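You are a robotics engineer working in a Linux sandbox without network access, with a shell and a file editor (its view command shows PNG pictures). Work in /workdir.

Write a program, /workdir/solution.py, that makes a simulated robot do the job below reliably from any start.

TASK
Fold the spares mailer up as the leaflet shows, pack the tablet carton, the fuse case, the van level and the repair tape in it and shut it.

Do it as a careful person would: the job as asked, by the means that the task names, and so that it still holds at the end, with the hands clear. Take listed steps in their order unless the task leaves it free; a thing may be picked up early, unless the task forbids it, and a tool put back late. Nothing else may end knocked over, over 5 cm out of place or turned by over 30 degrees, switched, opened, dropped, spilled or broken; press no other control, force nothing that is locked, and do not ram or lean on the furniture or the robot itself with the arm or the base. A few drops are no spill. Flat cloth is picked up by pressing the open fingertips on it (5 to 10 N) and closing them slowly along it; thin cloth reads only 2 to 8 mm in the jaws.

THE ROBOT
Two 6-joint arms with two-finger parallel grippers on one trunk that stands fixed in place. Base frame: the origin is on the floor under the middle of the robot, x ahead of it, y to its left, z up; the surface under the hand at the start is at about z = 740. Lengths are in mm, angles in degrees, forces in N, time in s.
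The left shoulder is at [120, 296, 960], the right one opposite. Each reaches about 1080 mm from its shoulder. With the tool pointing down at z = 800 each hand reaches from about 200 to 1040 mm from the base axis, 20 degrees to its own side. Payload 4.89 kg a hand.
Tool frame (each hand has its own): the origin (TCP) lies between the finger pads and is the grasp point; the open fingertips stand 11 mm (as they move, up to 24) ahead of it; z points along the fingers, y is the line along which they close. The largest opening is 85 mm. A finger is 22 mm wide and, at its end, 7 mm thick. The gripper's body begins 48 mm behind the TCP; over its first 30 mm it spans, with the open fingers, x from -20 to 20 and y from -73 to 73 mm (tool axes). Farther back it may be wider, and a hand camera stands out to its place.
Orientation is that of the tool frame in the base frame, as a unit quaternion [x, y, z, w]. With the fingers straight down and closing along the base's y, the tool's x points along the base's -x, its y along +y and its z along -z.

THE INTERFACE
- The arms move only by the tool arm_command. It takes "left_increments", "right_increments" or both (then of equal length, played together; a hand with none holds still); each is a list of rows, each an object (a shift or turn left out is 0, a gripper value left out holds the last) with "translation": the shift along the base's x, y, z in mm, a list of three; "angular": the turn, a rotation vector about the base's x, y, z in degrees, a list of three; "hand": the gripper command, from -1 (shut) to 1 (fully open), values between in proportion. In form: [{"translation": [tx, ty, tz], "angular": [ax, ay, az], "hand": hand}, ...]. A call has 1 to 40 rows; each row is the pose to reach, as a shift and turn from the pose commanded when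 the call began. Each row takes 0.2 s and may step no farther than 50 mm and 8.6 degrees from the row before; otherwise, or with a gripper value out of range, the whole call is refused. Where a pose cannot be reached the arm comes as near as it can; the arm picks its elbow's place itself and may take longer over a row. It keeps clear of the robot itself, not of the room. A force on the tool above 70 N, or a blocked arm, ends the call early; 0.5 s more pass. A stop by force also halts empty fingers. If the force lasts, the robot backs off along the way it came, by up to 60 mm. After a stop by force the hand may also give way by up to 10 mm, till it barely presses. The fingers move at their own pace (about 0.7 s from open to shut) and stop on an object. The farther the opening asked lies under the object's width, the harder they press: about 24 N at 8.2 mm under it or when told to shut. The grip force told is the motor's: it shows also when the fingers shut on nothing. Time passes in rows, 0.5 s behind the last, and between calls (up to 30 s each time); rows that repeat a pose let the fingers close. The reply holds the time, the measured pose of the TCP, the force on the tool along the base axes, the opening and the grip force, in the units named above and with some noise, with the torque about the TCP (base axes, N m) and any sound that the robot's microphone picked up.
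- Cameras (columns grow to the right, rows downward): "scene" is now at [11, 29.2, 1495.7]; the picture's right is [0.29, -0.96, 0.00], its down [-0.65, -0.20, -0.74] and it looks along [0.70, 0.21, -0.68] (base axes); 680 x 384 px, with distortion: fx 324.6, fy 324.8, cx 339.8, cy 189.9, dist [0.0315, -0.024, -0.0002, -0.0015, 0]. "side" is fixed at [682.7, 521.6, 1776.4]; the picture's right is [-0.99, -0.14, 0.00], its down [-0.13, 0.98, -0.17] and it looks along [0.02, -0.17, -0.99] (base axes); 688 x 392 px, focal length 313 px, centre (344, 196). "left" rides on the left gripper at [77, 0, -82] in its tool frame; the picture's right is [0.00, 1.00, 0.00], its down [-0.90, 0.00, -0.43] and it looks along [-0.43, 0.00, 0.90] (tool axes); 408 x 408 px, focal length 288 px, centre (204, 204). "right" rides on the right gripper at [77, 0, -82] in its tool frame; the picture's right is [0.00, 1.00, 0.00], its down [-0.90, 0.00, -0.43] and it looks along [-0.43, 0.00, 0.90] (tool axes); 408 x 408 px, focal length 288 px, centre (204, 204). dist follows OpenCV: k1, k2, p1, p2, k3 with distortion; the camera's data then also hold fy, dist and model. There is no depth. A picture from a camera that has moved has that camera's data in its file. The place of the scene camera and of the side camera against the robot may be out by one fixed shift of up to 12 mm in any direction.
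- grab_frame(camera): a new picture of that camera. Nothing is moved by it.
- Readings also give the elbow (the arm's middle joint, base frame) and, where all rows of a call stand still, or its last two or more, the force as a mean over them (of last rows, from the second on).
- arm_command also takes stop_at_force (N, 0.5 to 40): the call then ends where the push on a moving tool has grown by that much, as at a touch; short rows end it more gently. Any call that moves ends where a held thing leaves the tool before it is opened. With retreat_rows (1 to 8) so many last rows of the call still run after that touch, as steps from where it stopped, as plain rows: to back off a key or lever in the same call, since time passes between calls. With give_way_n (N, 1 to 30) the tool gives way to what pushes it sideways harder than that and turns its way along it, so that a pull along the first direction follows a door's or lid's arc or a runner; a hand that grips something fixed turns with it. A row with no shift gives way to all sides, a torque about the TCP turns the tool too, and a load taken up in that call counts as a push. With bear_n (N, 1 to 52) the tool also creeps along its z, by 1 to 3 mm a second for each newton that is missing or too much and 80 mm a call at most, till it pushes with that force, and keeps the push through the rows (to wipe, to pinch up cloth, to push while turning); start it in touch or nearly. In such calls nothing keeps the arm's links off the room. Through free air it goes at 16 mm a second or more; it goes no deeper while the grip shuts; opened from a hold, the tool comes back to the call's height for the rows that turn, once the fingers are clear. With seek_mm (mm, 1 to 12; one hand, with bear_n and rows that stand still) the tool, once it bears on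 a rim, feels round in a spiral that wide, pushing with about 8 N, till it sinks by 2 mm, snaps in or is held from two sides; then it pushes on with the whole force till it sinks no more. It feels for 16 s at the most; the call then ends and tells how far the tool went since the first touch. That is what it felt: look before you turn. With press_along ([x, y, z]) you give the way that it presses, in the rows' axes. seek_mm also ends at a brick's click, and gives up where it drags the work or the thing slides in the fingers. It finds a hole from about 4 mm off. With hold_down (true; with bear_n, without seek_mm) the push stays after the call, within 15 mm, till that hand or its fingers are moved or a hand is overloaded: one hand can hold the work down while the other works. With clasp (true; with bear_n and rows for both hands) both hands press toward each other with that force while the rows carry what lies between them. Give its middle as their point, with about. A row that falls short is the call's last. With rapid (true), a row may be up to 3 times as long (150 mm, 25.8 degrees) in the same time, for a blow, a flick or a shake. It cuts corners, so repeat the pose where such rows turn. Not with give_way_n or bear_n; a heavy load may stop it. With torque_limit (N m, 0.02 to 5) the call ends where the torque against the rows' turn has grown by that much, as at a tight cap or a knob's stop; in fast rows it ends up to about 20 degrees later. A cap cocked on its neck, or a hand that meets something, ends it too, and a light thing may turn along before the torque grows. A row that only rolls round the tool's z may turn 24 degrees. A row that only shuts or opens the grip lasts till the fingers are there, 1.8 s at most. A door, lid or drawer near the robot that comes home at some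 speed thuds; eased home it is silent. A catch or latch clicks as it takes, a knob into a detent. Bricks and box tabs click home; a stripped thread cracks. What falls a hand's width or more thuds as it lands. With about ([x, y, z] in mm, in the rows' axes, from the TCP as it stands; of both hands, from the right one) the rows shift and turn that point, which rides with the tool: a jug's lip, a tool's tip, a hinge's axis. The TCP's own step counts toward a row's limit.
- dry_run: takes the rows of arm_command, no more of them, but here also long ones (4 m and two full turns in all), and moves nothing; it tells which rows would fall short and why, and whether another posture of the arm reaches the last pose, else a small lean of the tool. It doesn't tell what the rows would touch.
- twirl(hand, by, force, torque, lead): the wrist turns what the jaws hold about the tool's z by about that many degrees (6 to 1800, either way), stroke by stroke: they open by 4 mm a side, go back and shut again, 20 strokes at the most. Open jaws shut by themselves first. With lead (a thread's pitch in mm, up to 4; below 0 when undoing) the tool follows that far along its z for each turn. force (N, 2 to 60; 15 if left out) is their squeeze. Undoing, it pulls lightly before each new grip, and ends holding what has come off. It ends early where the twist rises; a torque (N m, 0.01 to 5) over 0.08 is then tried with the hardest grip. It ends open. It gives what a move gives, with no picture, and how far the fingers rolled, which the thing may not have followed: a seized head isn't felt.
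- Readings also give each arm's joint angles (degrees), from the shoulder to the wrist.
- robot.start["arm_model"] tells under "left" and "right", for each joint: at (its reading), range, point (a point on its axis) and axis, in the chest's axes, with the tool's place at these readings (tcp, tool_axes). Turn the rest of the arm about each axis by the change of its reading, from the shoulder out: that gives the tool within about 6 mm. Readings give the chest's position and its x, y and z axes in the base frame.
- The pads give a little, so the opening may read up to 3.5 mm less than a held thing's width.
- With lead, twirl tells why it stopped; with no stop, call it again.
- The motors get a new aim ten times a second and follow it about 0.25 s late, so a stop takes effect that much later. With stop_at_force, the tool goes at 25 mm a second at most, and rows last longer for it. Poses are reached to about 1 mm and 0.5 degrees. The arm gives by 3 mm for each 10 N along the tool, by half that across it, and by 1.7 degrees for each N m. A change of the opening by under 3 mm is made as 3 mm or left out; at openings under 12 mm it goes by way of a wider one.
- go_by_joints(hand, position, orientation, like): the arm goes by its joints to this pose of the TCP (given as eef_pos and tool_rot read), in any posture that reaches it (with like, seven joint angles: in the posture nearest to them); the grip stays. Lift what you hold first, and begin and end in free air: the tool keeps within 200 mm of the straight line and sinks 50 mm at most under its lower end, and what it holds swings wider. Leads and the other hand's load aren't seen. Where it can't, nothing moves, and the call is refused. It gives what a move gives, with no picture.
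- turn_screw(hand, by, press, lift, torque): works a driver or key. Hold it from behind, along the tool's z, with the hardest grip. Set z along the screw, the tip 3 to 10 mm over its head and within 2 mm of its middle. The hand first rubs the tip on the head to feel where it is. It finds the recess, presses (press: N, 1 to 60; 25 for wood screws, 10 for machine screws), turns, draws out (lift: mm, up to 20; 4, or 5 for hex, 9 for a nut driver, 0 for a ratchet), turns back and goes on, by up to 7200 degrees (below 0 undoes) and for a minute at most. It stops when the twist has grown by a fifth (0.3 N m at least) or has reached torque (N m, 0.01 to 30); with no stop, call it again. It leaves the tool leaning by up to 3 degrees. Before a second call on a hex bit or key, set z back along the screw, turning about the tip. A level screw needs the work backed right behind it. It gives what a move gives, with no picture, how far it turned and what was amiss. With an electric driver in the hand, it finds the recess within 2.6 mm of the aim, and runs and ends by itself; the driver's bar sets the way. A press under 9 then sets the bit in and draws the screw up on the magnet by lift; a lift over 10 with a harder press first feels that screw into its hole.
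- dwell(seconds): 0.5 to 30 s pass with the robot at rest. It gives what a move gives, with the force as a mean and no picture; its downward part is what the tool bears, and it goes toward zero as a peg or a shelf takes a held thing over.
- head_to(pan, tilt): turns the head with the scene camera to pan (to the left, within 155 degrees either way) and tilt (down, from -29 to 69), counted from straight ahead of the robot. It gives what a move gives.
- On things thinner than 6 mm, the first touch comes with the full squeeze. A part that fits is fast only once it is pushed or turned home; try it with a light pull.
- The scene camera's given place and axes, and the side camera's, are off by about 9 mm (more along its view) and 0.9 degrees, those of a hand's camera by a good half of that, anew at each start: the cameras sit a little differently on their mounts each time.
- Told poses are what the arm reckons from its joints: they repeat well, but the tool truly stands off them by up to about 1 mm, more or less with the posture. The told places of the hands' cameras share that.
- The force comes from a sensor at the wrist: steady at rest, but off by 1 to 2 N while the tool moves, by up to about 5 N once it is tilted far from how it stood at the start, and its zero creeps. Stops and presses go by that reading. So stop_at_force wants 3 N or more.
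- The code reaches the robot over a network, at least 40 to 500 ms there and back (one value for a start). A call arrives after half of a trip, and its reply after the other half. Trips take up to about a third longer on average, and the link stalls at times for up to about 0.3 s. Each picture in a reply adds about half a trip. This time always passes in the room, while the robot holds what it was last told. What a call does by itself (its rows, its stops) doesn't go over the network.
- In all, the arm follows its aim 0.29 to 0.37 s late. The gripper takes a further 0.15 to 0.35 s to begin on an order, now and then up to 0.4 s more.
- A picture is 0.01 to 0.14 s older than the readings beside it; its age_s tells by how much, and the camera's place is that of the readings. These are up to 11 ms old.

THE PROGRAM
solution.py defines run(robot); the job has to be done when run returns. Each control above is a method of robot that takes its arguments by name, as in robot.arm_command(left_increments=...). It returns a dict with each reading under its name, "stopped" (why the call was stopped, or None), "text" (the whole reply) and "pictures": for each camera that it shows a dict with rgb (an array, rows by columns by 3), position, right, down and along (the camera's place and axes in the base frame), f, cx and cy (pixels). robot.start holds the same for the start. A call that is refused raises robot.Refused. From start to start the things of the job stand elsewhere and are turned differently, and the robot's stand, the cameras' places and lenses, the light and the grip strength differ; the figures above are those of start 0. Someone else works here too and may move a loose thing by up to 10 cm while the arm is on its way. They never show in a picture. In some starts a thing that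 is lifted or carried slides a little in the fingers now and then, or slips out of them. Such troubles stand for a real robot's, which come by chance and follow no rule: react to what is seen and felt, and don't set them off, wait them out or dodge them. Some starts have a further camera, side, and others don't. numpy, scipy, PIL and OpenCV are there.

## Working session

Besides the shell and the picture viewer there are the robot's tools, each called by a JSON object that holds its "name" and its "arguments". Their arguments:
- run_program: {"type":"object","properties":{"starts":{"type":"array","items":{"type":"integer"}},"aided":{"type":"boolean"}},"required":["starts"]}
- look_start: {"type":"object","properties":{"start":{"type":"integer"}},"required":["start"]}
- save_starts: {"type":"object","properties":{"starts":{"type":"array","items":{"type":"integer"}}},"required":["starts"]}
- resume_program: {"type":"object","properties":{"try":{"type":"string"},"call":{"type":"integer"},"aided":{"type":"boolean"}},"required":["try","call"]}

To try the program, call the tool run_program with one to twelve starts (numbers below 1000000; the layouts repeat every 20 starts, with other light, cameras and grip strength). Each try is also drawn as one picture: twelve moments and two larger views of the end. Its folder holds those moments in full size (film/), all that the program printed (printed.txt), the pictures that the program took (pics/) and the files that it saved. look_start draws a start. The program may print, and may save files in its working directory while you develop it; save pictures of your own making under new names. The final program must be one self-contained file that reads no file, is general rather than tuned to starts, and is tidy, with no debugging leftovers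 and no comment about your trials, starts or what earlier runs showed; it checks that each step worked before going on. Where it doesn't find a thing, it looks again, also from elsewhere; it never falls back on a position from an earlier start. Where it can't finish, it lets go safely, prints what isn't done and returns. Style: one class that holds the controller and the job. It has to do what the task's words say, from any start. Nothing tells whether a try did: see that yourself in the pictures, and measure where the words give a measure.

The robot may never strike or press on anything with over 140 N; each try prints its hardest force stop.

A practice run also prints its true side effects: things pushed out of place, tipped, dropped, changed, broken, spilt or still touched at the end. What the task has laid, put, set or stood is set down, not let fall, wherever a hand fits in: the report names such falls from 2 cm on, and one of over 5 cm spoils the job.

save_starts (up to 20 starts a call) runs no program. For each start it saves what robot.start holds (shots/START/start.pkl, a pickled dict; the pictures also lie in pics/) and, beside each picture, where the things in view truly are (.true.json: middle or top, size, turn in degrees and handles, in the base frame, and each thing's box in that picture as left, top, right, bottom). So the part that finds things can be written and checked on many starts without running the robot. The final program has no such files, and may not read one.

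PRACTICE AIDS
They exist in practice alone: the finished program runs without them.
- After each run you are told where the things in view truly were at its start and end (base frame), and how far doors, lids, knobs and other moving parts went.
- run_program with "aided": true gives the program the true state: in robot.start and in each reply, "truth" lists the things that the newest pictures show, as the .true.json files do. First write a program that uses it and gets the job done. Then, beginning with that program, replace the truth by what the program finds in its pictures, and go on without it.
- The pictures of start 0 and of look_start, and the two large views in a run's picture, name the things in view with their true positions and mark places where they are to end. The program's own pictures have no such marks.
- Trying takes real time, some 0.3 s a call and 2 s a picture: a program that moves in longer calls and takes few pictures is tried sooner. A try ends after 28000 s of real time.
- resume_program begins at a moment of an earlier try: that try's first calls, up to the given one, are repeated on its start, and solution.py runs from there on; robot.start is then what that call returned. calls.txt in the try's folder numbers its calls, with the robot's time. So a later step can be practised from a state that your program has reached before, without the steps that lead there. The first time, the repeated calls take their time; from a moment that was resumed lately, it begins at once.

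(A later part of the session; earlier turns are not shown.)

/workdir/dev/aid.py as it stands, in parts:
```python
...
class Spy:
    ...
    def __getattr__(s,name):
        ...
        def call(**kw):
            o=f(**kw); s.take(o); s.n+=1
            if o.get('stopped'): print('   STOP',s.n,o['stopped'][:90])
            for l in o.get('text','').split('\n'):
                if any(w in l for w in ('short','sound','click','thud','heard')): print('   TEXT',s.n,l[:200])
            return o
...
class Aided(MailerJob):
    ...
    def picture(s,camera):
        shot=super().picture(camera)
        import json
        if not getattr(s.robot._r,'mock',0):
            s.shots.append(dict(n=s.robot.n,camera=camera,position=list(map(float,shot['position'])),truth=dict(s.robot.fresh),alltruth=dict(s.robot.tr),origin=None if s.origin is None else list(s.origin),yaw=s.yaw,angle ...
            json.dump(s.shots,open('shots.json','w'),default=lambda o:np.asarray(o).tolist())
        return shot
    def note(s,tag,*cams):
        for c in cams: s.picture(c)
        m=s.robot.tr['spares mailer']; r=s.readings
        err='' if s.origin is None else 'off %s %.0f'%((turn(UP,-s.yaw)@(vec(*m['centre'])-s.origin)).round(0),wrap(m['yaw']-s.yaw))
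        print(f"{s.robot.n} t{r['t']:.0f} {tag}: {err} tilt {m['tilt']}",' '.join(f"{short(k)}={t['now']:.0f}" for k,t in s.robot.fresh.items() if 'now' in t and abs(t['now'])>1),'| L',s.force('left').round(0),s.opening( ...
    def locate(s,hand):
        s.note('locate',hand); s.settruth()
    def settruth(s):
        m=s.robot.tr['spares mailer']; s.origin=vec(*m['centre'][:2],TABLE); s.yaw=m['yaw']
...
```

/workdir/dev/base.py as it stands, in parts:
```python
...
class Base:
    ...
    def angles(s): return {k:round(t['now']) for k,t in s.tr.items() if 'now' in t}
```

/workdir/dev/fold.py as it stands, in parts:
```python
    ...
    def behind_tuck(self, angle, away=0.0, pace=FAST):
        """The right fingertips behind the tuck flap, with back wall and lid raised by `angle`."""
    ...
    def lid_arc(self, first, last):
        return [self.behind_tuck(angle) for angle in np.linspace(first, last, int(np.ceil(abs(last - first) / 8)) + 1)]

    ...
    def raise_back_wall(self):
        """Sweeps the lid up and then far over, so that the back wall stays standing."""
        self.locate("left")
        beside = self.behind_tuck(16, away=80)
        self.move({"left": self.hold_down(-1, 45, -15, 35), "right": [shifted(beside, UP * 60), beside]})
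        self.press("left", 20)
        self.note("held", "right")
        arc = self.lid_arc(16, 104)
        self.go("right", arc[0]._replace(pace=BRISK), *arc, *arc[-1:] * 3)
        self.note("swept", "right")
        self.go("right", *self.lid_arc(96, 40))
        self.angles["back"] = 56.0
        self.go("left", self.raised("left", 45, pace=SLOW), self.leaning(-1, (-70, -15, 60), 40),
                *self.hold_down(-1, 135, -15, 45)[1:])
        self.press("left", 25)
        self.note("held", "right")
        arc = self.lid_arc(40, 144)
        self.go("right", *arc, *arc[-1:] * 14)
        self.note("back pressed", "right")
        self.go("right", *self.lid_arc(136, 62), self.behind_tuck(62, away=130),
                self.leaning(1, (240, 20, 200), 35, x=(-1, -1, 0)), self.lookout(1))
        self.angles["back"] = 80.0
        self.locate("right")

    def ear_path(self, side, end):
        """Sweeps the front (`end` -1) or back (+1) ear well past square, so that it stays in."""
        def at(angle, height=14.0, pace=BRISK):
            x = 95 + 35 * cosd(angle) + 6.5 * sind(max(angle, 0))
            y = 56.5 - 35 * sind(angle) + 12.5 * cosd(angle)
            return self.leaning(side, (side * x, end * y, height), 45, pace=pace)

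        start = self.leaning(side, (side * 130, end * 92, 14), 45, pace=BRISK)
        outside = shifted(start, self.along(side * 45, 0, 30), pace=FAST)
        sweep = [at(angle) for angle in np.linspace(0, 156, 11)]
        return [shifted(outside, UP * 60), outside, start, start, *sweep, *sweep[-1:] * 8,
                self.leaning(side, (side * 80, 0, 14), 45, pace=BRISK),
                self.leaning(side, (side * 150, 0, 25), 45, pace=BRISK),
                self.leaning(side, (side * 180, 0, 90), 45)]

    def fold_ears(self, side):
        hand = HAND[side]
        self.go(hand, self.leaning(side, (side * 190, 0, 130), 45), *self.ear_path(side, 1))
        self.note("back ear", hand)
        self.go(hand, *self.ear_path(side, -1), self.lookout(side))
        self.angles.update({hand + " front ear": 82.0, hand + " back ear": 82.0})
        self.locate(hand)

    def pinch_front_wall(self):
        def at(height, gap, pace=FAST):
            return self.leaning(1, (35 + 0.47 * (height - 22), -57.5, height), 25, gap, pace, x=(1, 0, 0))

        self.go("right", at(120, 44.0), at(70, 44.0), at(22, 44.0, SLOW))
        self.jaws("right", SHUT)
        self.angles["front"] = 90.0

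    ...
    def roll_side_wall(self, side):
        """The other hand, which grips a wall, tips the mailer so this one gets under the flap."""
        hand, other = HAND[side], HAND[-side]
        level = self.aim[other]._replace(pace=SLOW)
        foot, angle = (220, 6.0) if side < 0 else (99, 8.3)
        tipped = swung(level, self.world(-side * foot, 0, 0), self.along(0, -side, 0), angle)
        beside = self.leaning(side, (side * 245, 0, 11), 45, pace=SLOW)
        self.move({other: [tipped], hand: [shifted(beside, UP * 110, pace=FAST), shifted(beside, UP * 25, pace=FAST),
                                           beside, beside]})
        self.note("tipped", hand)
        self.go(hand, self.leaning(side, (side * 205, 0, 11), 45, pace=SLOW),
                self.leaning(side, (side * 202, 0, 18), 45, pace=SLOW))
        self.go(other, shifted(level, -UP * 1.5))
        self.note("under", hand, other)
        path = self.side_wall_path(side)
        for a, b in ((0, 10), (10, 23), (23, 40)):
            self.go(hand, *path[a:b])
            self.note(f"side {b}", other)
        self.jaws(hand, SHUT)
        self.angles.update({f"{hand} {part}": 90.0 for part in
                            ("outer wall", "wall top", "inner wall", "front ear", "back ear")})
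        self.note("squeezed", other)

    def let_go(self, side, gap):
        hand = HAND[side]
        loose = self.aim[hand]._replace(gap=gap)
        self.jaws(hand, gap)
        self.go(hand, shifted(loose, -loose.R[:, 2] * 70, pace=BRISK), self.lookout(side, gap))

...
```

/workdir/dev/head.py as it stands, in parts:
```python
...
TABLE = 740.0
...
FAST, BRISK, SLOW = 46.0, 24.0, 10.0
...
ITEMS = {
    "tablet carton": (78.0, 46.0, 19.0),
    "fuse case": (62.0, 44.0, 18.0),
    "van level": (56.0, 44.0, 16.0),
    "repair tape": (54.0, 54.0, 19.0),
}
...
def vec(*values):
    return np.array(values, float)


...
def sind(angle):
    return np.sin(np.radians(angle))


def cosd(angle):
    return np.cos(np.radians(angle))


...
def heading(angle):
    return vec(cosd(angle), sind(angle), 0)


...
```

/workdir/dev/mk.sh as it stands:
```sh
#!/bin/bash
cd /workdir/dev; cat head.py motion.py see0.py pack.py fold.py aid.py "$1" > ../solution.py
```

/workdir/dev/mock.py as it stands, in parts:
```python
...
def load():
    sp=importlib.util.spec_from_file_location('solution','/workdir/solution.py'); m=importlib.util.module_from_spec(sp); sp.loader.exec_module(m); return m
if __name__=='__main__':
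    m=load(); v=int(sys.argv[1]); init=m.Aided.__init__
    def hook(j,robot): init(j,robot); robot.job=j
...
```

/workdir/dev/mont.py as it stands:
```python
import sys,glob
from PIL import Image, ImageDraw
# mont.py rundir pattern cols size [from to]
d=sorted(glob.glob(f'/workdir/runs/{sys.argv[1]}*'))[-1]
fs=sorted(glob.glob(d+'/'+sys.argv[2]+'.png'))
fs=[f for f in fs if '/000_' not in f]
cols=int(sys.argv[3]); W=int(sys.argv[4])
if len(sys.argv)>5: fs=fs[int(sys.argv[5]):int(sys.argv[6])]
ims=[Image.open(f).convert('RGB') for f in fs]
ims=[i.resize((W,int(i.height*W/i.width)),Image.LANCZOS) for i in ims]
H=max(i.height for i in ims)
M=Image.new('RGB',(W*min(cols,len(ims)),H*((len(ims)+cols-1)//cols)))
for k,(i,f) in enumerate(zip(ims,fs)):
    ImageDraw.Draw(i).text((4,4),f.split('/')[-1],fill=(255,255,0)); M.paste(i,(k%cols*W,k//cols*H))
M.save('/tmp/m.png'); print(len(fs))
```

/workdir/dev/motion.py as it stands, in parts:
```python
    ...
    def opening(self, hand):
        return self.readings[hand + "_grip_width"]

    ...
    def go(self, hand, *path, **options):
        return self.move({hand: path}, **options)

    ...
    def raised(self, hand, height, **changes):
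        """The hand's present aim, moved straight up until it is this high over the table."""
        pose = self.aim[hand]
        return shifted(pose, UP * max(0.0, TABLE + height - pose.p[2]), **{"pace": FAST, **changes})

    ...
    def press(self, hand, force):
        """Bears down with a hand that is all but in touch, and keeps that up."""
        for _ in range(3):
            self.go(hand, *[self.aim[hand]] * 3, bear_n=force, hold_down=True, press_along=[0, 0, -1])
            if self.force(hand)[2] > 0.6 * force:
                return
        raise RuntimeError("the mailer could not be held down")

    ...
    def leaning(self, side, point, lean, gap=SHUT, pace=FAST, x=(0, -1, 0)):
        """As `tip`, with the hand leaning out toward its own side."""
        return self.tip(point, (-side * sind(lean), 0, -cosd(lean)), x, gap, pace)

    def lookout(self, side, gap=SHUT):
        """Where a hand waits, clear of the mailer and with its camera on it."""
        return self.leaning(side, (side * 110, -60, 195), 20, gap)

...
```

```bash
cd /workdir; ls runs/014_start4; for s in 17 4 0; do grep -E "slid|front folded|carried|under|clamped|lifted|held|swept|pressed|locate|ear|pinched" runs/014_start$s/printed.txt | head -24 | cut -c1-200; echo; done
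```

```text
calls.txt
film
film.png
pics
printed.txt
solution.py
   STOP 15 stopped in row 8 (right hand): the held thing left the tool; the commanded pose is now the
21 t50 locate: off [0. 0. 1.] 0 tilt 0  | L [0. 0. 0.] 85.1 R [0. 0. 0.] 0.0
26 t63 locate: off [-1. 34.  2.] -1 tilt 0  | L [ 0.  0. -0.] 85.1 R [ 0.  0. -0.] 0.0
slid 122.19292451579022 0.5265993701596093
31 t74 locate: off [-2. -1.  2.] -1 tilt 0  | L [0. 0. 0.] 85.1 R [ 1. -0. -0.] 0.0
slid 64.44980846064583 0.5485716700138211
34 t85 front folded: off [-0. 13.  2.] -1 tilt 0 front=74 | L [-2. -5. 26.] 7.6 R [-0.  0. -0.] 0.0
35 t91 carried: off [-1.  0.  2.] 0 tilt 0 front=89 | L [1. 1. 4.] 3.2 R [-0.  0. -0.] 0.0
38 t97 under: off [-8.  0. 54.] 0 tilt 19 front=85 low=2 lwt=8 back=1 liw=7 | L [-1.  0.  1.] 2.9 R [ 1. -0.  1.] 0.0
40 t101 clamped: off [-2. -4.  1.] 1 tilt 0 front=141 lfe=-7 back=8 lid=6 lwt=1 lbe=1 rfe=-7 | L [ 2.  0. 25.] 3.2 R [ 1. -0.  1.] 0.0
42 t106 lifted: off [-2. -4.  2.] 1 tilt 1 front=142 tuck=2 lfe=-12 back=29 lid=12 lbe=1 lwt=1 rfe=-12 | L [ 3.  0. 22.] 3.2 R [ 2. -1.  0.] 0.0
47 t121 locate: off [-1. -1. 12.] 0 tilt 11 lfe=-1 front=84 tuck=1 lwt=1 liw=1 lbe=1 | L [-0.  0. -0.] 40.1 R [2. 0. 2.] 0.0
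50 t126 held: off [-0. -1.  1.] 0 tilt 0 lfe=-1 front=84 lwt=1 lbe=1 back=10 liw=1 tuck=1 | L [-5.  1. 23.] 0.0 R [1. 0. 1.] 0.0
52 t132 swept: off [-1.  0.  1.] 1 tilt 0 tuck=4 front=84 lfe=-1 lbe=1 back=95 lwt=1 lid=12 lw=-19 | L [-4.  2. 20.] 0.0 R [5. 0. 2.] 0.0
56 t140 held: off [-1.  0.  2.] 1 tilt 0 lwt=1 liw=1 lfe=-1 tuck=1 lbe=1 front=84 lw=-6 | L [-6. -1. 26.] 0.0 R [ 1. -0.  1.] 0.0
58 t148 back pressed: off [-1.  0.  2.] 1 tilt 0 lwt=1 liw=1 lfe=-1 lbe=-2 lw=-6 tuck=1 lid=11 rfe=-1 | L [-6. -1. 26.] 0.0 R [ 1. -1.  2.] 0.0
60 t156 locate: off [-1.  0.  2.] 1 tilt 0 lwt=1 liw=1 lfe=-1 lbe=-1 lw=-6 front=84 back=76 rfe=-1 | L [-6. -1. 26.] 0.0 R [0. 0. 0.] 0.0
62 t165 back ear: off [-1. -8.  2.] -3 tilt 0 lwt=1 liw=1 lfe=-1 lbe=-1 rbe=92 | L [-4.  2. 25.] 0.0 R [0. 0. 1.] 0.0
64 t175 locate: off [-1. -1.  2.] -1 tilt 0 lwt=1 liw=1 lfe=-1 lbe=-1 lw=-6 front=80 back=66 rfe=73 | L [-1.  2. 24.] 0.0 R [ 1. -0. -0.] 0.0
66 t182 front pinched: off [-0. -1.  2.] 0 tilt 0 lwt=1 liw=1 front=90 lfe=-1 rfe=73 lbe=-1 rbe=73 back=66 | L [-1.  2. 25.] 0.0 R [1. 1. 1.] 2.9
69 t193 back ear: off [-0. -1.  2.] 0 tilt 0 front=90 rfe=73 liw=1 lwt=1 lfe=-1 rbe=73 lbe=74 | L [-1. -0. -1.] 0.0 R [ 1. -0.  1.] 2.9
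71 t203 locate: off [-0. -1.  2.] 0 tilt 0 front=90 rfe=73 rbe=73 back=64 lfe=83 lbe=74 | L [ 0.  0. -0.] 0.0 R [ 1. -0.  1.] 2.9
77 t211 under: off [0. 1. 1.] 0 tilt 0 liw=6 front=90 lwt=7 rfe=73 low=12 rbe=73 lfe=83 lbe=74 back=65 | L [-1.  1. -1.] 0.0 R [ 1. -0.  5.] 2.9
   STOP 82 stopped in row 8 (left hand): the held thing left the tool; the commanded pose is now the 

   STOP 1 stopped in row 9 (right hand): the arm was blocked (forearm on something outside); the com
20 t50 locate: off [0. 0. 1.] 0 tilt 0  | L [1. 1. 0.] 85.3 R [ 0. -0. -0.] 0.0
25 t63 locate: off [-2. 29.  2.] -1 tilt 0  | L [0. 1. 0.] 85.3 R [ 0. -0. -0.] 0.0
slid 95.96344288005655 0.4997167482780511
30 t74 locate: off [-4. -2.  1.] -1 tilt 0  | L [ 0.  1. -1.] 85.3 R [ 0. -0.  0.] 0.0
slid 58.67454024133056 0.5449144006932796
33 t85 front folded: off [ 1. 13.  1.] 0 tilt 0 front=77 | L [-6. -4. 26.] 6.8 R [ 0. -0.  0.] 0.0
34 t91 carried: off [0. 2. 1.] -1 tilt 0 front=88 | L [3. 1. 6.] 3.2 R [ 0. -0.  0.] 0.0
37 t98 under: off [-6.  0. 53.] 0 tilt 19 front=85 low=2 lwt=8 liw=7 | L [ 0. -1.  1.] 2.9 R [-1. -0.  0.] 0.0
39 t101 clamped: off [-2. -2.  1.] 1 tilt 0 front=140 lfe=-6 back=8 lid=6 lwt=1 lbe=1 rfe=-6 | L [ 7.  3. 23.] 3.2 R [-1. -1. -0.] 0.0
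41 t106 lifted: off [-2. -3.  2.] 1 tilt 1 front=142 tuck=2 lfe=-12 back=28 lid=12 lbe=1 lwt=1 rfe=-12 | L [ 7.  3. 21.] 3.2 R [-0. -2. -1.] 0.0
46 t121 locate: off [ 0.  0. 12.] 0 tilt 10 lfe=-1 front=84 tuck=1 lwt=1 liw=1 lbe=1 | L [0. 0. 0.] 40.0 R [-1.  0.  0.] 0.0
49 t126 held: off [-0. -1.  1.] 0 tilt 0 lfe=-1 front=84 lwt=1 lbe=1 back=10 liw=1 tuck=1 | L [-2. -1. 21.] 0.0 R [-1. -0.  1.] 0.0
51 t132 swept: off [0. 0. 1.] 0 tilt 0 tuck=4 lfe=-1 front=83 lbe=1 back=96 lwt=1 lid=12 lw=-18 | L [-2.  0. 20.] 0.0 R [ 3. -2.  0.] 0.0
55 t140 held: off [0. 0. 2.] 0 tilt 0 lwt=1 liw=1 lfe=-1 tuck=1 lbe=1 front=83 lw=-6 | L [-4. -2. 26.] 0.0 R [-1.  0. -0.] 0.0
57 t147 back pressed: off [0. 0. 2.] 0 tilt 0 lwt=1 liw=1 lfe=-1 lbe=-2 lw=-6 tuck=1 lid=11 rfe=-1 | L [-3. -2. 25.] 0.0 R [-0. -0.  0.] 0.0
59 t154 locate: off [0. 0. 2.] 0 tilt 0 lwt=1 liw=1 lfe=-1 lbe=-1 lw=-6 front=83 back=74 rfe=-1 | L [-3. -2. 26.] 0.0 R [ 0. -0. -0.] 0.0
61 t163 back ear: off [0. 0. 2.] 0 tilt 0 lwt=1 liw=1 lfe=-1 lbe=-1 rfe=-1 rbe=78 | L [-2. -2. 25.] 0.0 R [-1. -0. -1.] 0.0
63 t174 locate: off [0. 0. 2.] 0 tilt 0 lwt=1 liw=1 lfe=-1 lbe=-1 lw=-6 front=79 back=69 rfe=81 | L [-2. -2. 25.] 0.0 R [ 0. -1. -0.] 0.0
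65 t181 front pinched: off [0. 0. 2.] 0 tilt 0 lwt=1 liw=1 front=90 lfe=-1 rfe=81 lbe=-1 rbe=78 back=69 | L [-2. -2. 25.] 0.0 R [-0.  0. -0.] 2.9
68 t192 back ear: off [0. 0. 2.] 0 tilt 0 front=90 rfe=81 liw=1 lwt=1 lfe=-1 rbe=78 lbe=75 | L [ 1. -1.  1.] 0.0 R [ 0. -1.  0.] 2.9
70 t201 locate: off [0. 0. 2.] 0 tilt 0 front=90 rfe=81 rbe=78 back=58 lfe=83 lbe=75 | L [0. 0. 1.] 0.0 R [-0. -0. -0.] 2.9
76 t210 under: off [-0. -1.  2.] 0 tilt 0 liw=7 front=90 rfe=81 lwt=8 low=12 rbe=78 lfe=83 lbe=75 | L [ 0. -0. -0.] 0.0 R [-1. -2.  2.] 2.9
87 t232 locate: off [-16.   0.   1.] 1 tilt 0 liw=108 lwt=21 low=90 lfe=90 lbe=90 front=85 back=62 lw=-6 rfe=81 | L [-2. -6. 22.] 55.1 R [ 0. -0. -1.] 36.0

20 t41 locate: off [0. 0. 1.] 0 tilt 0  | L [0. 0. 0.] 85.3 R [0. 0. 0.] 0.0
25 t52 locate: off [10. 19.  1.] -1 tilt 0  | L [ 0.  0. -1.] 84.7 R [-0. -0.  0.] 0.0
slid 80.90633813862101 0.5330324132830154
30 t61 locate: off [-1.  0.  2.] -1 tilt 0  | L [ 0.  1. -0.] 84.7 R [-0.  0.  0.] 0.0
slid 40.55118992171495 0.5403862379479986
33 t70 front folded: off [ 0. 22.  2.] 0 tilt 0 front=61 | L [-4.  1. 20.] 11.9 R [-1.  0.  0.] 0.0
34 t77 carried: off [-1.  1.  1.] 0 tilt 0 front=88 | L [0. 3. 6.] 3.2 R [-1.  0.  0.] 0.0
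37 t82 under: off [-6.  0. 51.] 0 tilt 18 front=85 low=2 lwt=8 liw=7 | L [ 1. -1.  0.] 3.2 R [ 0. -0. -0.] 0.0
39 t86 clamped: off [-4. -3.  1.] 1 tilt 0 front=140 lfe=-5 back=8 lid=6 lwt=1 lbe=1 rfe=-5 | L [ 5.  5. 18.] 3.2 R [ 0. -1. -1.] 0.0
41 t90 lifted: off [-4. -3.  2.] 1 tilt 1 front=141 tuck=2 lfe=-10 back=29 lid=12 lbe=1 lwt=1 rfe=-10 | L [ 5.  5. 15.] 3.2 R [ 1. -1. -2.] 0.0
46 t103 locate: off [-3. -1. 12.] 0 tilt 11 lfe=-1 front=83 tuck=1 lwt=1 liw=1 lbe=1 | L [ 1. -1.  0.] 40.0 R [-0.  0.  0.] 0.0
49 t107 held: off [-0. -1.  1.] 0 tilt 0 front=83 lfe=-1 lwt=1 lbe=1 back=10 liw=1 tuck=1 | L [-2. -2. 18.] 0.0 R [-0. -0.  0.] 0.0
51 t112 swept: off [0. 0. 1.] 1 tilt 0 tuck=4 front=83 lfe=-1 lbe=1 back=96 lwt=1 lid=12 lw=-20 | L [-2. -0. 20.] 0.0 R [ 4. -0.  0.] 0.0
55 t119 held: off [-1.  1.  2.] 1 tilt 0 liw=1 lfe=-1 tuck=1 lbe=1 front=83 lw=-6 | L [-3. -3. 27.] 0.0 R [-0. -1. -0.] 0.0
57 t126 back pressed: off [-1.  1.  2.] 1 tilt 0 lwt=1 liw=1 lfe=-1 lbe=-3 lw=-6 tuck=1 lid=11 rfe=-1 | L [-2. -3. 24.] 0.0 R [1. 0. 1.] 0.0
59 t132 locate: off [-1.  1.  2.] 1 tilt 0 lwt=1 liw=1 lfe=-1 lbe=-1 lw=-6 front=83 back=70 rfe=-1 | L [-2. -4. 24.] 0.0 R [-0.  0. -0.] 0.0
61 t142 back ear: off [0. 0. 2.] 0 tilt 0 lwt=1 liw=1 lfe=-1 lbe=-1 rfe=-1 rbe=79 | L [-0. -3. 26.] 0.0 R [ 0. -0. -0.] 0.0
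63 t151 locate: off [0. 0. 2.] 0 tilt 0 lwt=1 liw=1 lfe=-1 lbe=-1 lw=-6 front=79 back=69 rfe=82 | L [ 0. -3. 26.] 0.0 R [ 0. -0. -0.] 0.0
65 t157 front pinched: off [ 1. -1.  2.] 0 tilt 0 lwt=1 front=90 liw=1 lfe=-1 rfe=82 lbe=-1 rbe=79 back=69 | L [-1. -3. 26.] 0.0 R [2. 0. 0.] 3.2
68 t167 back ear: off [-0. -1.  2.] 0 tilt 0 front=90 rfe=82 liw=1 lwt=1 lfe=-1 rbe=79 lbe=75 | L [ 2. -2.  0.] 0.0 R [ 0. -0. -0.] 2.9
70 t176 locate: off [-0. -1.  2.] 0 tilt 0 front=90 rfe=82 rbe=79 back=61 lfe=82 lbe=75 | L [ 1. -1.  1.] 0.0 R [0. 0. 0.] 2.9
76 t183 under: off [ 1. -1.  1.] 0 tilt 0 liw=6 front=90 rfe=82 lwt=7 low=12 rbe=79 lfe=82 lbe=75 | L [ 2. -2.  0.] 0.0 R [-1. -2.  6.] 2.9
   STOP 79 stopped in row 13 (left hand): the held thing left the tool; the commanded pose is now the
88 t203 locate: off [-16.   1.   2.] 1 tilt 0 liw=105 lwt=24 low=89 lfe=89 lbe=89 front=85 back=63 lw=-6 rfe=82 | L [-0. -6. 17.] 51.6 R [-0.  0. -0.] 36.0
```

```bash
cd /workdir; ls runs/014_start4/pics/*.png | tr '\n' ' ' | sed 's#runs/014_start4/pics/##g'; python3 dev/mont.py 014_start4 'pics/*' 4 400 16 28
```

```text
000_left.png 000_right.png 000_scene.png 000_side.png 003_scene.png 005_right.png 015_right.png 026_left.png 033_left.png 040_left.png 051_right.png 053_right.png 056_right.png 063_left.png 066_right.png 069_right.png 074_right.png 076_right.png 079_right.png 082_right.png 085_right.png 091_left.png 094_left.png 096_left.png 099_left.png 100_right.png 103_right.png 105_right.png 107_right.png 109_right.png 113_right.png 115_right.png 118_right.png 120_left.png 122_left.png 124_left.png 126_left.png 129_left.png 135_right.png 136_left.png 12
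```

View /tmp/m.png

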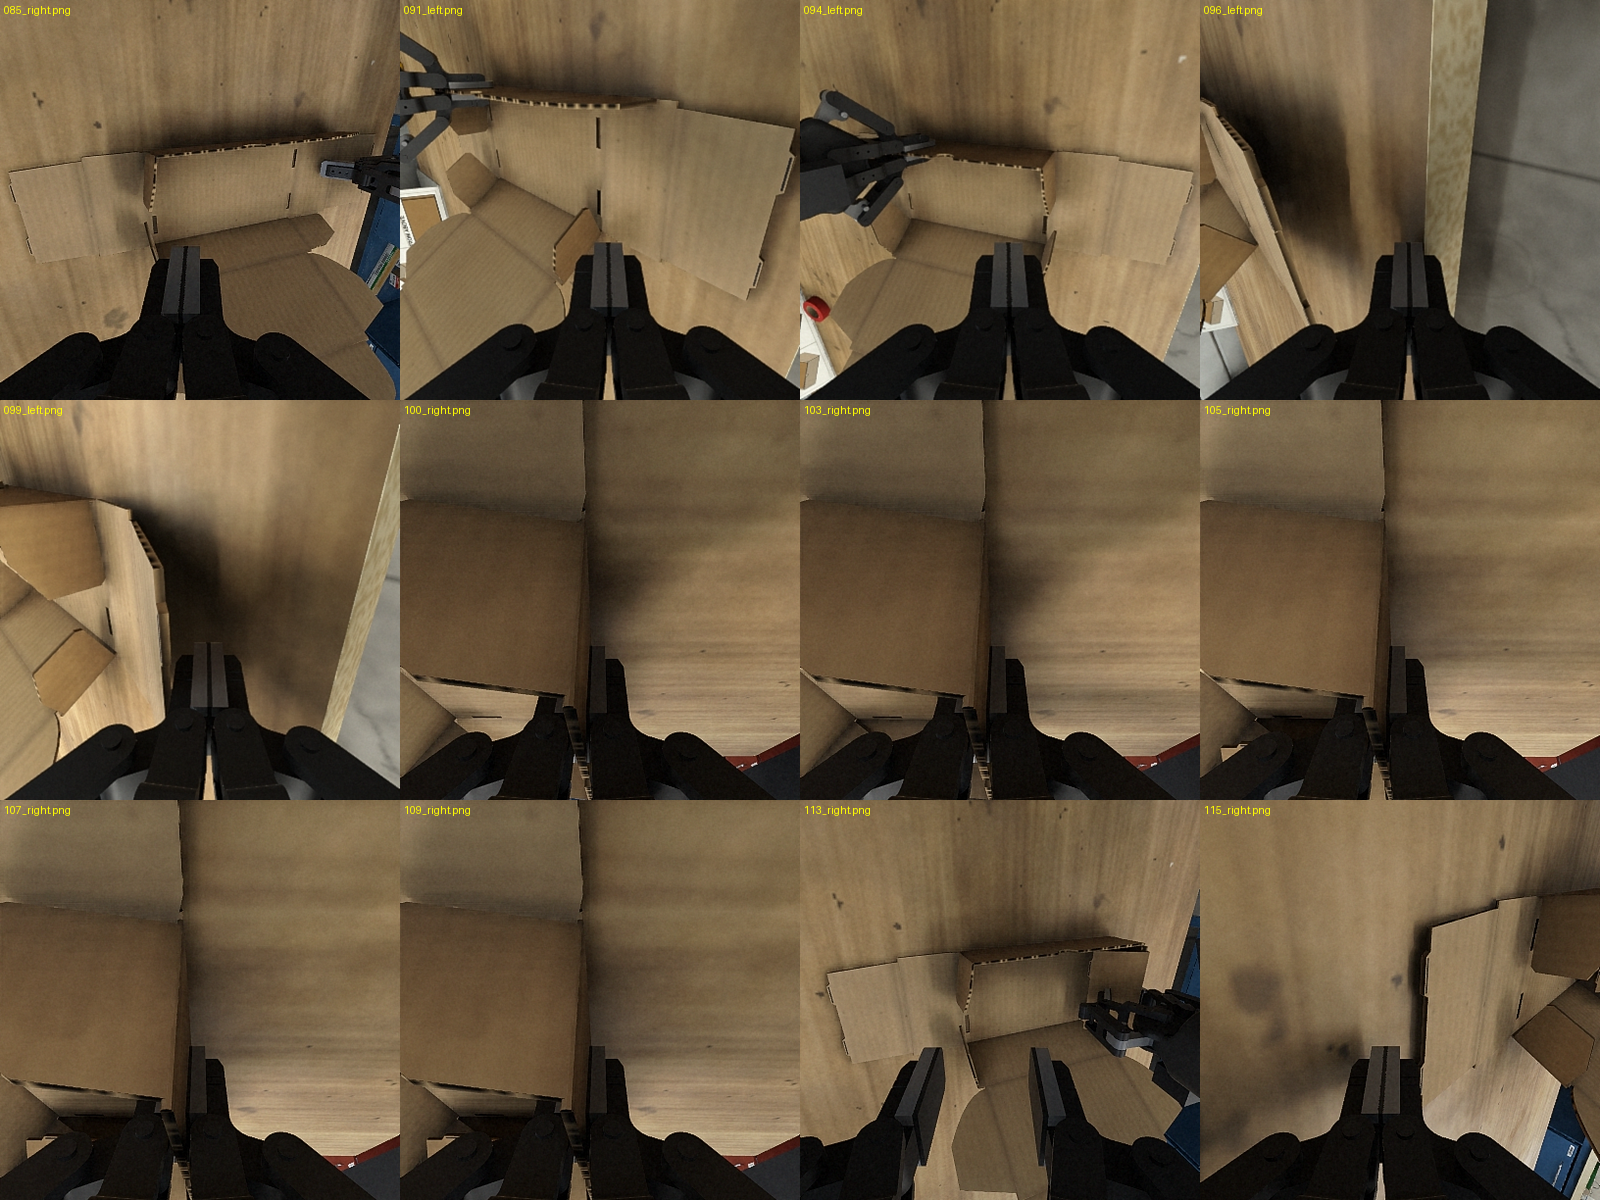

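View /workdir/runs/014_start4/film.png

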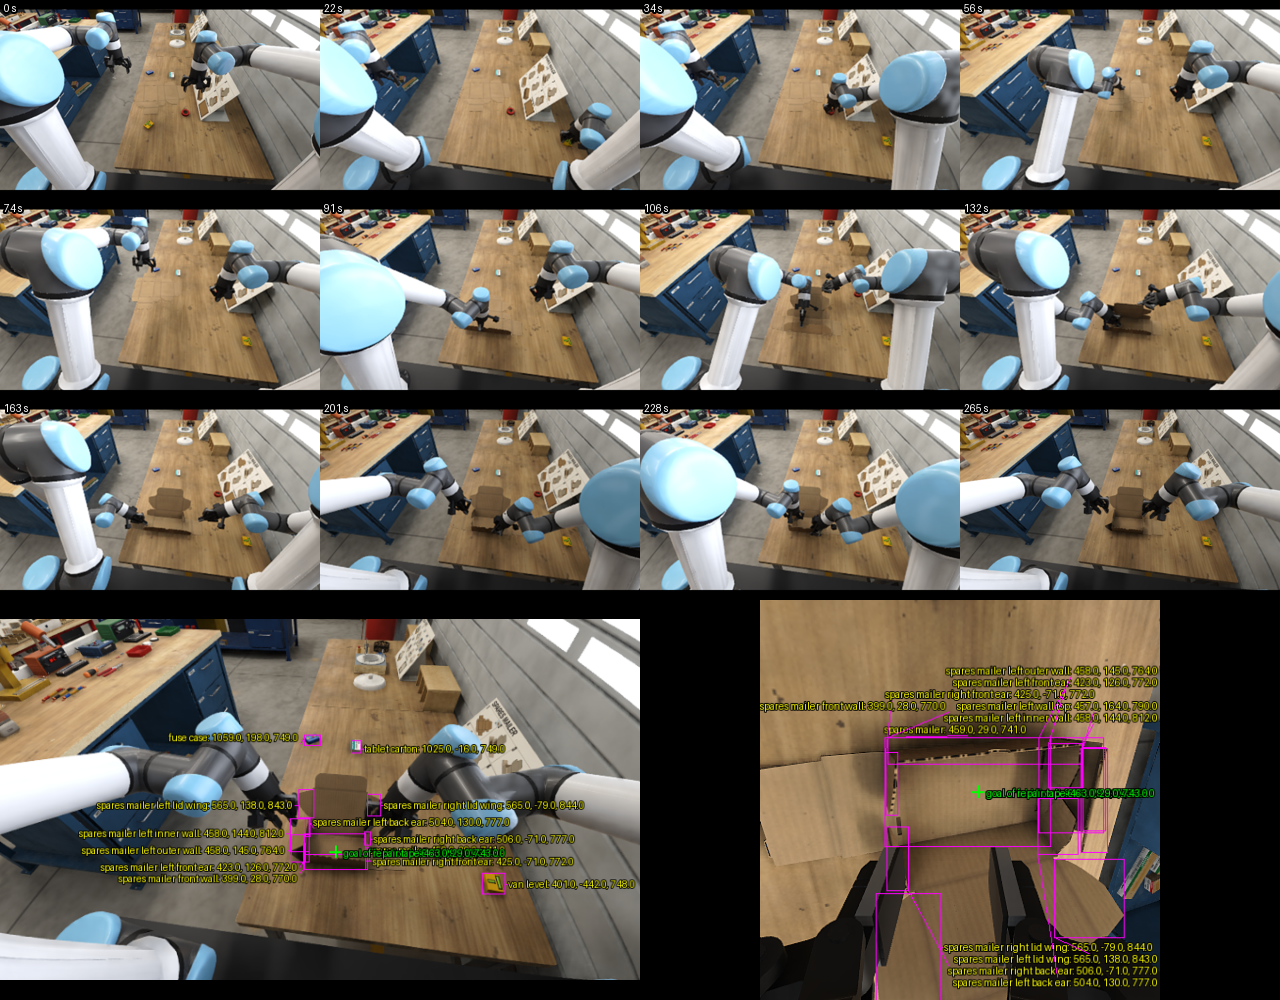

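```bash
cd /workdir/dev; python3 - <<'E'
a=open('aid.py').read()
a=a.replace("if not getattr(s.robot._r,'mock',0):","if type(s.robot._r).__name__!='Mock':")
a=a.replace("NAMES={","""import builtins
LOG=[]
def print(*a):
    LOG.append(' '.join(str(x) for x in a))
    if MOCK: builtins.print(*a)
    else: open('log.txt','w').write('\\n'.join(LOG)+'\\n')
MOCK=False
NAMES={""")
a=a.replace("o['stopped'][:90]","o['stopped'][:130]")
a+='''def resumed(robot,cam=None,work=None):
    j=Aided(robot)
    j.corner=vec(0,3000,TABLE); j.edge=heading(0); j.inward=heading(-90); j.depth=6000; j.fixtures=cKDTree([(3000,0)])
    for h in ('left','right'):
        if j.opening(h)<13: j.aim[h]=j.aim[h]._replace(gap=0.0)
    j.picture('scene'); j.settruth(); j.workplace=j.origin
    for n in ITEMS:
        if n in j.robot.tr: t=j.robot.tr[n]; j.items[n]=(vec(*t['centre'][:2],TABLE),t['yaw'])
    return j
'''
open('aid.py','w').write(a)
m=open('mock.py').read()
m=m.replace("m=load(); v=","m=load(); m.MOCK=True; v=")
open('mock.py','w').write(m)
s=open('fold.py').read()
a=s.index('        arc = self.lid_arc(40, 144)'); b=s.index('    def ear_path')
s=s[:a]+'''        self.crease_back_wall()

    def crease_back_wall(self):
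        def on_back(reach, angle, pace=BRISK):
            point = vec(48, 56.5, 1.5) + reach * vec(0, cosd(angle), sind(angle)) + 10 * vec(0, sind(angle), -cosd(angle))
            return self.leaning(1, point, 20, pace=pace, x=(-1, 0, 0))

        down = [on_back(184, 138), on_back(110, 136), on_back(48, 134)]
        self.go("right", *self.lid_arc(40, 136), *down)
        self.note("back down", "right", "scene")
        self.go("right", *[on_back(48, 147, 4.0)] * 30)
        self.note("back pressed", "right", "scene")
        self.go("right", *down[::-1], *self.lid_arc(136, 70), self.behind_tuck(70, away=130),
                self.leaning(1, (240, 20, 200), 35, x=(-1, -1, 0)), self.lookout(1))
        self.angles["back"] = 83.0
        self.locate("right")

'''+s[b:]
s=s.replace("def at(angle, height=14.0, pace=BRISK):","def at(angle, height=15.0, pace=BRISK):")
s=s.replace("sweep = [at(angle) for angle in np.linspace(0, 156, 11)]","sweep = [at(angle) for angle in np.linspace(0, 144, 17)]")
s=s.replace("for a, b in ((0, 10), (10, 23), (23, 40)):","for a, b in ((0, 10), (10, 15), (15, 19), (19, 23), (23, 40)):")
s=s.replace('''self.note(f"side {b}", other)''','''self.note(f"side {b}", "scene")''')
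open('fold.py','w').write(s)
E
cat > r2.py <<'E'
def run(robot):
    j=resumed(robot); j.press('left',25)
    j.crease_back_wall()
    j.pinch_front_wall(); j.note('front pinched','scene')
    j.go("left", j.raised("left", 45, pace=SLOW))
    j.fold_ears(-1); j.note('ears','scene')
    j.roll_side_wall(-1)
    j.let_go(1,36.0); j.locate('right')
    j.fold_ears(1)
    j.roll_side_wall(1)
    j.let_go(1,36.0); j.let_go(-1,36.0); j.locate('right'); j.locate('left')
E
./mk.sh r2.py; sed -n 50,58p ../runs/014_start4/calls.txt; head -3 ../runs/014_start4/printed.txt
```

```text
50 131.8 s arm_command
51 132.1 s grab_frame
52 135.0 s arm_command
53 137.8 s arm_command
54 139.5 s arm_command
55 139.9 s grab_frame
56 146.8 s arm_command
57 147.1 s grab_frame
58 153.8 s arm_command
   STOP 1 stopped in row 9 (right hand): the arm was blocked (forearm on something outside); the com
table [206.6 270.9 740. ] 0.5 822.0 work [460.  30. 740.]
7 t16 picked van level: off [0. 0. 1.] 0 tilt 0  | L [ 0. -0.  0.] 85.3 R [ 0. -0.  1.] 43.9
```

{"name": "resume_program", "arguments": {"try": "014_start4", "call": 54, "aided": true}}

```text
start 4: the program ran to its end; ended at 294 s after 72 calls; force stops 0; side effects: none; picture: runs/015_start4/film.png
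truly, at the start (base frame, mm): spares mailer middle [779.0, 151.0, 741.0], turned -173.0 degrees; tablet carton middle [1025.0, -16.0, 749.0], turned 1.0 degrees; spares mailer inside top [779.0, 147.0, 743.0], turned -173.0 degrees; fuse case middle [1059.0, 198.0, 749.0], turned 129.0 degrees; van level middle [467.0, 126.0, 748.0], turned -37.0 degrees; repair tape middle [583.0, -121.0, 749.0], turned -21.0 degrees; spares mailer right front ear middle [649.0, 220.0, 741.0], turned to -0.0 degrees (shut 90.0, open 0.0); leaflet middle [740.0, -310.0, 873.0], turned -178.0 degrees; spares mailer right lid wing middle [692.0, -31.0, 741.0], turned to 0.0 degrees (shut 90.0, open 0.0); spares mailer front wall middle [768.0, 236.0, 741.0], turned to 0.0 degrees (shut 90.0, open 0.0); spares mailer right outer wall middle [652.0, 136.0, 741.0], turned to -0.0 degrees (shut 90.0, open 0.0); spares mailer right wall top middle [620.0, 132.0, 741.0], turned to 0.0 degrees (shut 90.0, open 0.0); spares mailer right back ear middle [670.0, 53.0, 741.0], turned to 0.0 degrees (shut 90.0, open 0.0); spares mailer right inner wall middle [588.0, 128.0, 741.0], turned to 0.0 degrees (shut 90.0, open 0.0); spares mailer tuck flap middle [810.0, -96.0, 741.0], turned to -0.0 degrees (shut 90.0, open 0.0); spares mailer lid middle [800.0, -17.0, 741.0], turned to -0.0 degrees (shut 90.0, open 0.0)
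truly, at the end (base frame, mm): spares mailer middle [437.0, 27.0, 741.0], turned -88.0 degrees; tablet carton middle [1025.0, -16.0, 749.0], turned 1.0 degrees; spares mailer inside top [441.0, 27.0, 743.0], turned -88.0 degrees; fuse case middle [1059.0, 198.0, 749.0], turned 129.0 degrees; van level middle [401.0, -442.0, 748.0], turned 176.0 degrees; repair tape middle [782.0, -340.0, 749.0], turned -44.0 degrees; spares mailer left lid wing middle [510.0, 138.0, 853.0], turned to -5.5 degrees (shut 90.0, open 0.0); spares mailer left inner wall middle [433.0, 136.0, 805.0], turned to 71.8 degrees (shut 90.0, open 0.0); spares mailer right lid wing middle [517.0, -78.0, 854.0], turned to 0.4 degrees (shut 90.0, open 0.0); spares mailer left wall top middle [432.0, 162.0, 790.0], turned to 32.6 degrees (shut 90.0, open 0.0); spares mailer tuck flap middle [525.0, 30.0, 932.0], turned to 1.1 degrees (shut 90.0, open 0.0); spares mailer left front ear middle [398.0, 124.0, 772.0], turned to 81.6 degrees (shut 90.0, open 0.0); spares mailer right front ear middle [406.0, -76.0, 772.0], turned to 75.5 degrees (shut 90.0, open 0.0); spares mailer left outer wall middle [433.0, 143.0, 764.0], turned to 51.1 degrees (shut 90.0, open 0.0); spares mailer lid middle [512.0, 30.0, 853.0], turned to 0.5 degrees (shut 90.0, open 0.0); spares mailer left back ear middle [470.0, 128.0, 773.0], turned to 79.1 degrees (shut 90.0, open 0.0)
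truly, parts that move: spares mailer right front ear turns from 90 (shut) to 0 (open) degrees: -0 at the start, -11.8 to 90.3 on the way, 75.5 at the end; spares mailer right lid wing turns from 90 (shut) to 0 (open) degrees: 0 at the start, 0 to 0.5 on the way, 0.4 at the end; spares mailer front wall turns from 90 (shut) to 0 (open) degrees: 0 at the start, 0 to 142 on the way, 85.6 at the end; spares mailer right outer wall turns from 90 (shut) to 0 (open) degrees: -0 at the start, -0 to 14.1 on the way, 3.5 at the end; spares mailer right wall top turns from 90 (shut) to 0 (open) degrees: 0 at the start, 0 to 25 on the way, 25 at the end; spares mailer right back ear turns from 90 (shut) to 0 (open) degrees: 0 at the start, -6.7 to 112.5 on the way, 62.9 at the end; spares mailer right inner wall turns from 90 (shut) to 0 (open) degrees: 0 at the start, -0.7 to 7.1 on the way, -0.7 at the end; spares mailer tuck flap turns from 90 (shut) to 0 (open) degrees: -0 at the start, -0 to 3.9 on the way, 1.1 at the end
```

```bash
cd /workdir/runs; d=$(ls -d 015*); ls $d; cut -c1-220 $d/log.txt
```

```text
calls.txt
film
film.png
log.txt
pics
printed.txt
shots.json
solution.py
5 t148 back down: off [0. 0. 1.] 0 tilt 0 lwt=1 liw=1 lfe=-1 back=130 lid=1 lw=-6 | L [-3. -2. 25.] 0.0 R [ 1. -0.  2.] 0.0
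8 t156 back pressed: off [-0. -1.  1.] 0 tilt 0 lwt=1 liw=1 lfe=-1 lbe=-7 back=139 lw=-6 rbe=-7 lid=1 | L [-3. -2. 25.] 0.0 R [ 4. -2.  4.] 0.0
10 t166 locate: off [-0. -1.  2.] 0 tilt 0 lwt=1 liw=1 lfe=-1 lw=-6 front=83 back=80 tuck=1 | L [-2. -2. 25.] 0.0 R [ 0. -0. -0.] 0.0
13 t174 front pinched: off [0. 0. 2.] 0 tilt 0 lwt=1 liw=1 front=90 lfe=-1 rfe=-1 back=80 | L [-2. -2. 25.] 0.0 R [-0.  0.  0.] 2.9
17 t187 back ear: off [0. 0. 2.] 0 tilt 0 front=90 rfe=-1 liw=1 lwt=1 lfe=-1 lbe=75 lw=-6 back=75 | L [ 1. -1.  1.] 0.0 R [-0. -0. -0.] 2.9
20 t199 locate: off [0. 0. 2.] 0 tilt 0 front=90 rfe=-1 back=74 lfe=78 | L [ 0. -0. -0.] 0.0 R [-0. -0. -0.] 2.9
21 t199 ears: off [0. 0. 2.] 0 tilt 0 front=90 rfe=-1 back=74 lfe=78 | L [ 0. -0. -0.] 0.0 R [-0. -0. -0.] 2.9
23 t203 tipped: off [ 1. -0. 20.] 0 tilt 8 front=85 liw=1 rfe=-1 lwt=1 row=2 back=74 rwt=2 lfe=78 | L [ 0. -1. -0.] 0.0 R [-0. -0. -0.] 2.9
27 t207 under: off [ 1. -0.  1.] 0 tilt 0 liw=6 front=90 lwt=7 rfe=-1 low=12 lfe=78 lbe=72 back=74 rwt=1 | L [ 1. -0.  0.] 0.0 R [-2. -2.  8.] 2.9
29 t212 side 10: off [ 1. -1.  2.] 0 tilt 0 liw=5 front=90 lwt=6 rfe=-1 low=84 lw=-6 lbe=87 lfe=89 back=73 | L [ 1. -0.  1.] 0.0 R [-2. -1.  6.] 2.9
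31 t214 side 15: off [ 1. -0.  1.] 0 tilt 0 lwt=46 liw=14 front=90 low=90 lbe=95 lfe=90 rfe=-1 lw=-6 back=73 | L [ 0. -1.  4.] 47.9 R [ 0. -2.  3.] 3.2
33 t217 side 19: off [-0. -1.  1.] 0 tilt 0 lwt=53 liw=56 low=90 front=90 lfe=90 lbe=98 rfe=-1 lw=-6 back=73 | L [0. 1. 4.] 53.3 R [-2. -4.  7.] 3.2
35 t220 side 23: off [-0. -1.  1.] 0 tilt 0 liw=104 lwt=38 low=89 lfe=89 lbe=89 front=90 rfe=-1 back=73 lw=-6 | L [-2. -5. 22.] 36.7 R [-0. -2.  4.] 2.9
37 t224 side 40: off [-5. -1.  1.] 1 tilt 0 liw=115 lwt=39 low=90 lfe=90 lbe=89 front=90 rfe=-1 back=75 lw=-6 | L [ -1. -16.   8.] 28.8 R [ 2. 13.  2.] 3.2
39 t226 squeezed: off [-5. -1.  1.] 1 tilt 0 liw=116 low=90 lwt=43 lfe=90 lbe=89 front=90 rfe=-1 lw=-6 back=76 | L [-2. -7. 10.] 24.5 R [ 2. 12.  2.] 3.2
42 t233 locate: off [-1. -1.  1.] 0 tilt 0 liw=122 low=90 lwt=57 lbe=90 lfe=90 lw=-6 back=80 front=86 | L [-0. -0.  3.] 9.4 R [ 0. -1. -1.] 36.0
45 t245 back ear: off [0. 0. 1.] 0 tilt 0 liw=120 low=90 lwt=60 lbe=90 lfe=90 lw=-6 riw=1 rwt=1 back=82 front=86 | L [0. 1. 2.] 9.4 R [-1. -1. -1.] 0.0
48 t257 locate: off [0. 0. 2.] 0 tilt 0 liw=119 low=90 lwt=60 lbe=90 lfe=90 lw=-6 back=82 front=86 | L [-1.  1.  4.] 9.4 R [-0. -1. -1.] 0.0
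50 t260 tipped: off [-2.  0. 14.] 0 tilt 7 liw=120 low=90 lwt=60 lbe=90 lfe=90 riw=1 lw=-6 rwt=1 back=82 front=86 | L [ 1. -0.  0.] 9.4 R [-1. -0. -1.] 0.0
54 t265 under: off [ 1. -1.  2.] 0 tilt 0 liw=119 low=90 lwt=60 riw=7 lbe=90 lfe=90 rwt=8 row=14 lw=-6 back=82 | L [1. 2. 5.] 9.4 R [-1. -1. -2.] 0.0
56 t269 side 10: off [ 1. -0.  1.] 0 tilt 0 liw=119 low=90 lwt=60 lbe=90 lfe=90 rbe=63 rfe=76 lw=-6 back=82 | L [ 1. -1.  5.] 9.4 R [-0. -1. -1.] 0.0
58 t272 side 15: off [ 1. -0.  1.] 0 tilt 0 liw=119 low=90 lwt=60 lbe=90 lfe=90 rfe=76 rbe=63 row=4 lw=-6 | L [ 0. -1.  6.] 9.4 R [-0. -1. -0.] 47.9
60 t276 side 19: off [ 1. -0.  1.] 0 tilt 0 liw=119 low=90 lwt=60 lbe=90 lfe=90 rfe=76 rbe=63 row=4 rwt=25 | L [ 1. -1.  5.] 9.4 R [-0. -1. -0.] 51.8
62 t278 side 23: off [ 1. -0.  1.] 0 tilt 0 liw=119 low=90 lwt=60 lbe=90 lfe=90 rfe=84 rbe=63 row=4 rwt=25 | L [ 0. -1.  5.] 9.4 R [ 0. -1.  0.] 34.9
64 t281 side 40: off [ 1. -0.  1.] 0 tilt 0 liw=119 low=90 lwt=60 lbe=90 lfe=90 rfe=88 rbe=63 row=4 rwt=25 | L [ 0. -0.  5.] 9.4 R [ 0. -1. -0.] 6.8
66 t284 squeezed: off [ 1. -0.  1.] 0 tilt 0 liw=119 low=90 lwt=60 lbe=90 lfe=90 rfe=90 rbe=63 row=4 rwt=25 | L [ 0. -0.  5.] 9.4 R [ 0. -0. -0.] 2.9
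71 t293 locate: off [  4. -21.   1.] 2 tilt 0 lw=-6 liw=72 lwt=33 tuck=1 lfe=82 rfe=76 low=51 lbe=79 | L [ 1. -1.  0.] 36.4 R [-0. -1. -1.] 36.0
72 t293 locate: off [0. 0. 1.] 0 tilt 0 lw=-6 liw=72 lwt=33 tuck=1 lfe=82 rfe=76 low=51 lbe=79 | L [ 1. -1.  0.] 36.4 R [-0. -1. -1.] 36.0
```

```bash
cd /workdir; python3 - <<'E'
import json,glob
S=json.load(open('runs/015_start4/shots.json'))
fs=sorted(f for f in glob.glob('runs/015_start4/pics/*.png') if '/000_' not in f)
print(len(S),len(fs))
for k,(s,f) in enumerate(zip(S,fs[-len(S):])):
    t=s['truth']; print(k,s['n'],s['camera'],f.split('/')[-1],{n:t[n]['now'] for n in t if 'right' in n and 'ear' in n}) if s['n']>40 else 0
E
grep -n "" runs/00[3-5]*/printed.txt | grep -E "20 s|30 s|push 1[0-9]0" | cut -c1-200 | head -20
```

```text
33 33
19 42 right 123_right.png {}
20 45 right 127_right.png {}
21 48 right 131_right.png {}
22 50 right 133_right.png {}
23 53 right 136_right.png {}
24 54 left 137_left.png {}
25 56 scene 139_scene.png {'right back ear': 62.9, 'right front ear': 76.0}
26 58 scene 141_scene.png {'right front ear': 76.0, 'right back ear': 62.9}
27 60 scene 143_scene.png {'right front ear': 76.5, 'right back ear': 62.9}
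28 62 scene 145_scene.png {'right front ear': 84.3, 'right back ear': 62.9}
29 64 scene 147_scene.png {'right front ear': 88.2, 'right back ear': 62.9}
30 66 left 149_left.png {'right front ear': 90.2, 'right back ear': 62.9}
31 71 right 154_right.png {'right front ear': 75.5}
32 72 left 155_left.png {'right front ear': 75.5}
runs/004_start4/printed.txt:75:20 s later {'right front ear': 0, 'right lid wing': 0, 'front wall': 0, 'right outer wall': 0, 'right wall top': 0, 'right back ear': 0, 'right inner wall': 0, 'tuck fla
```

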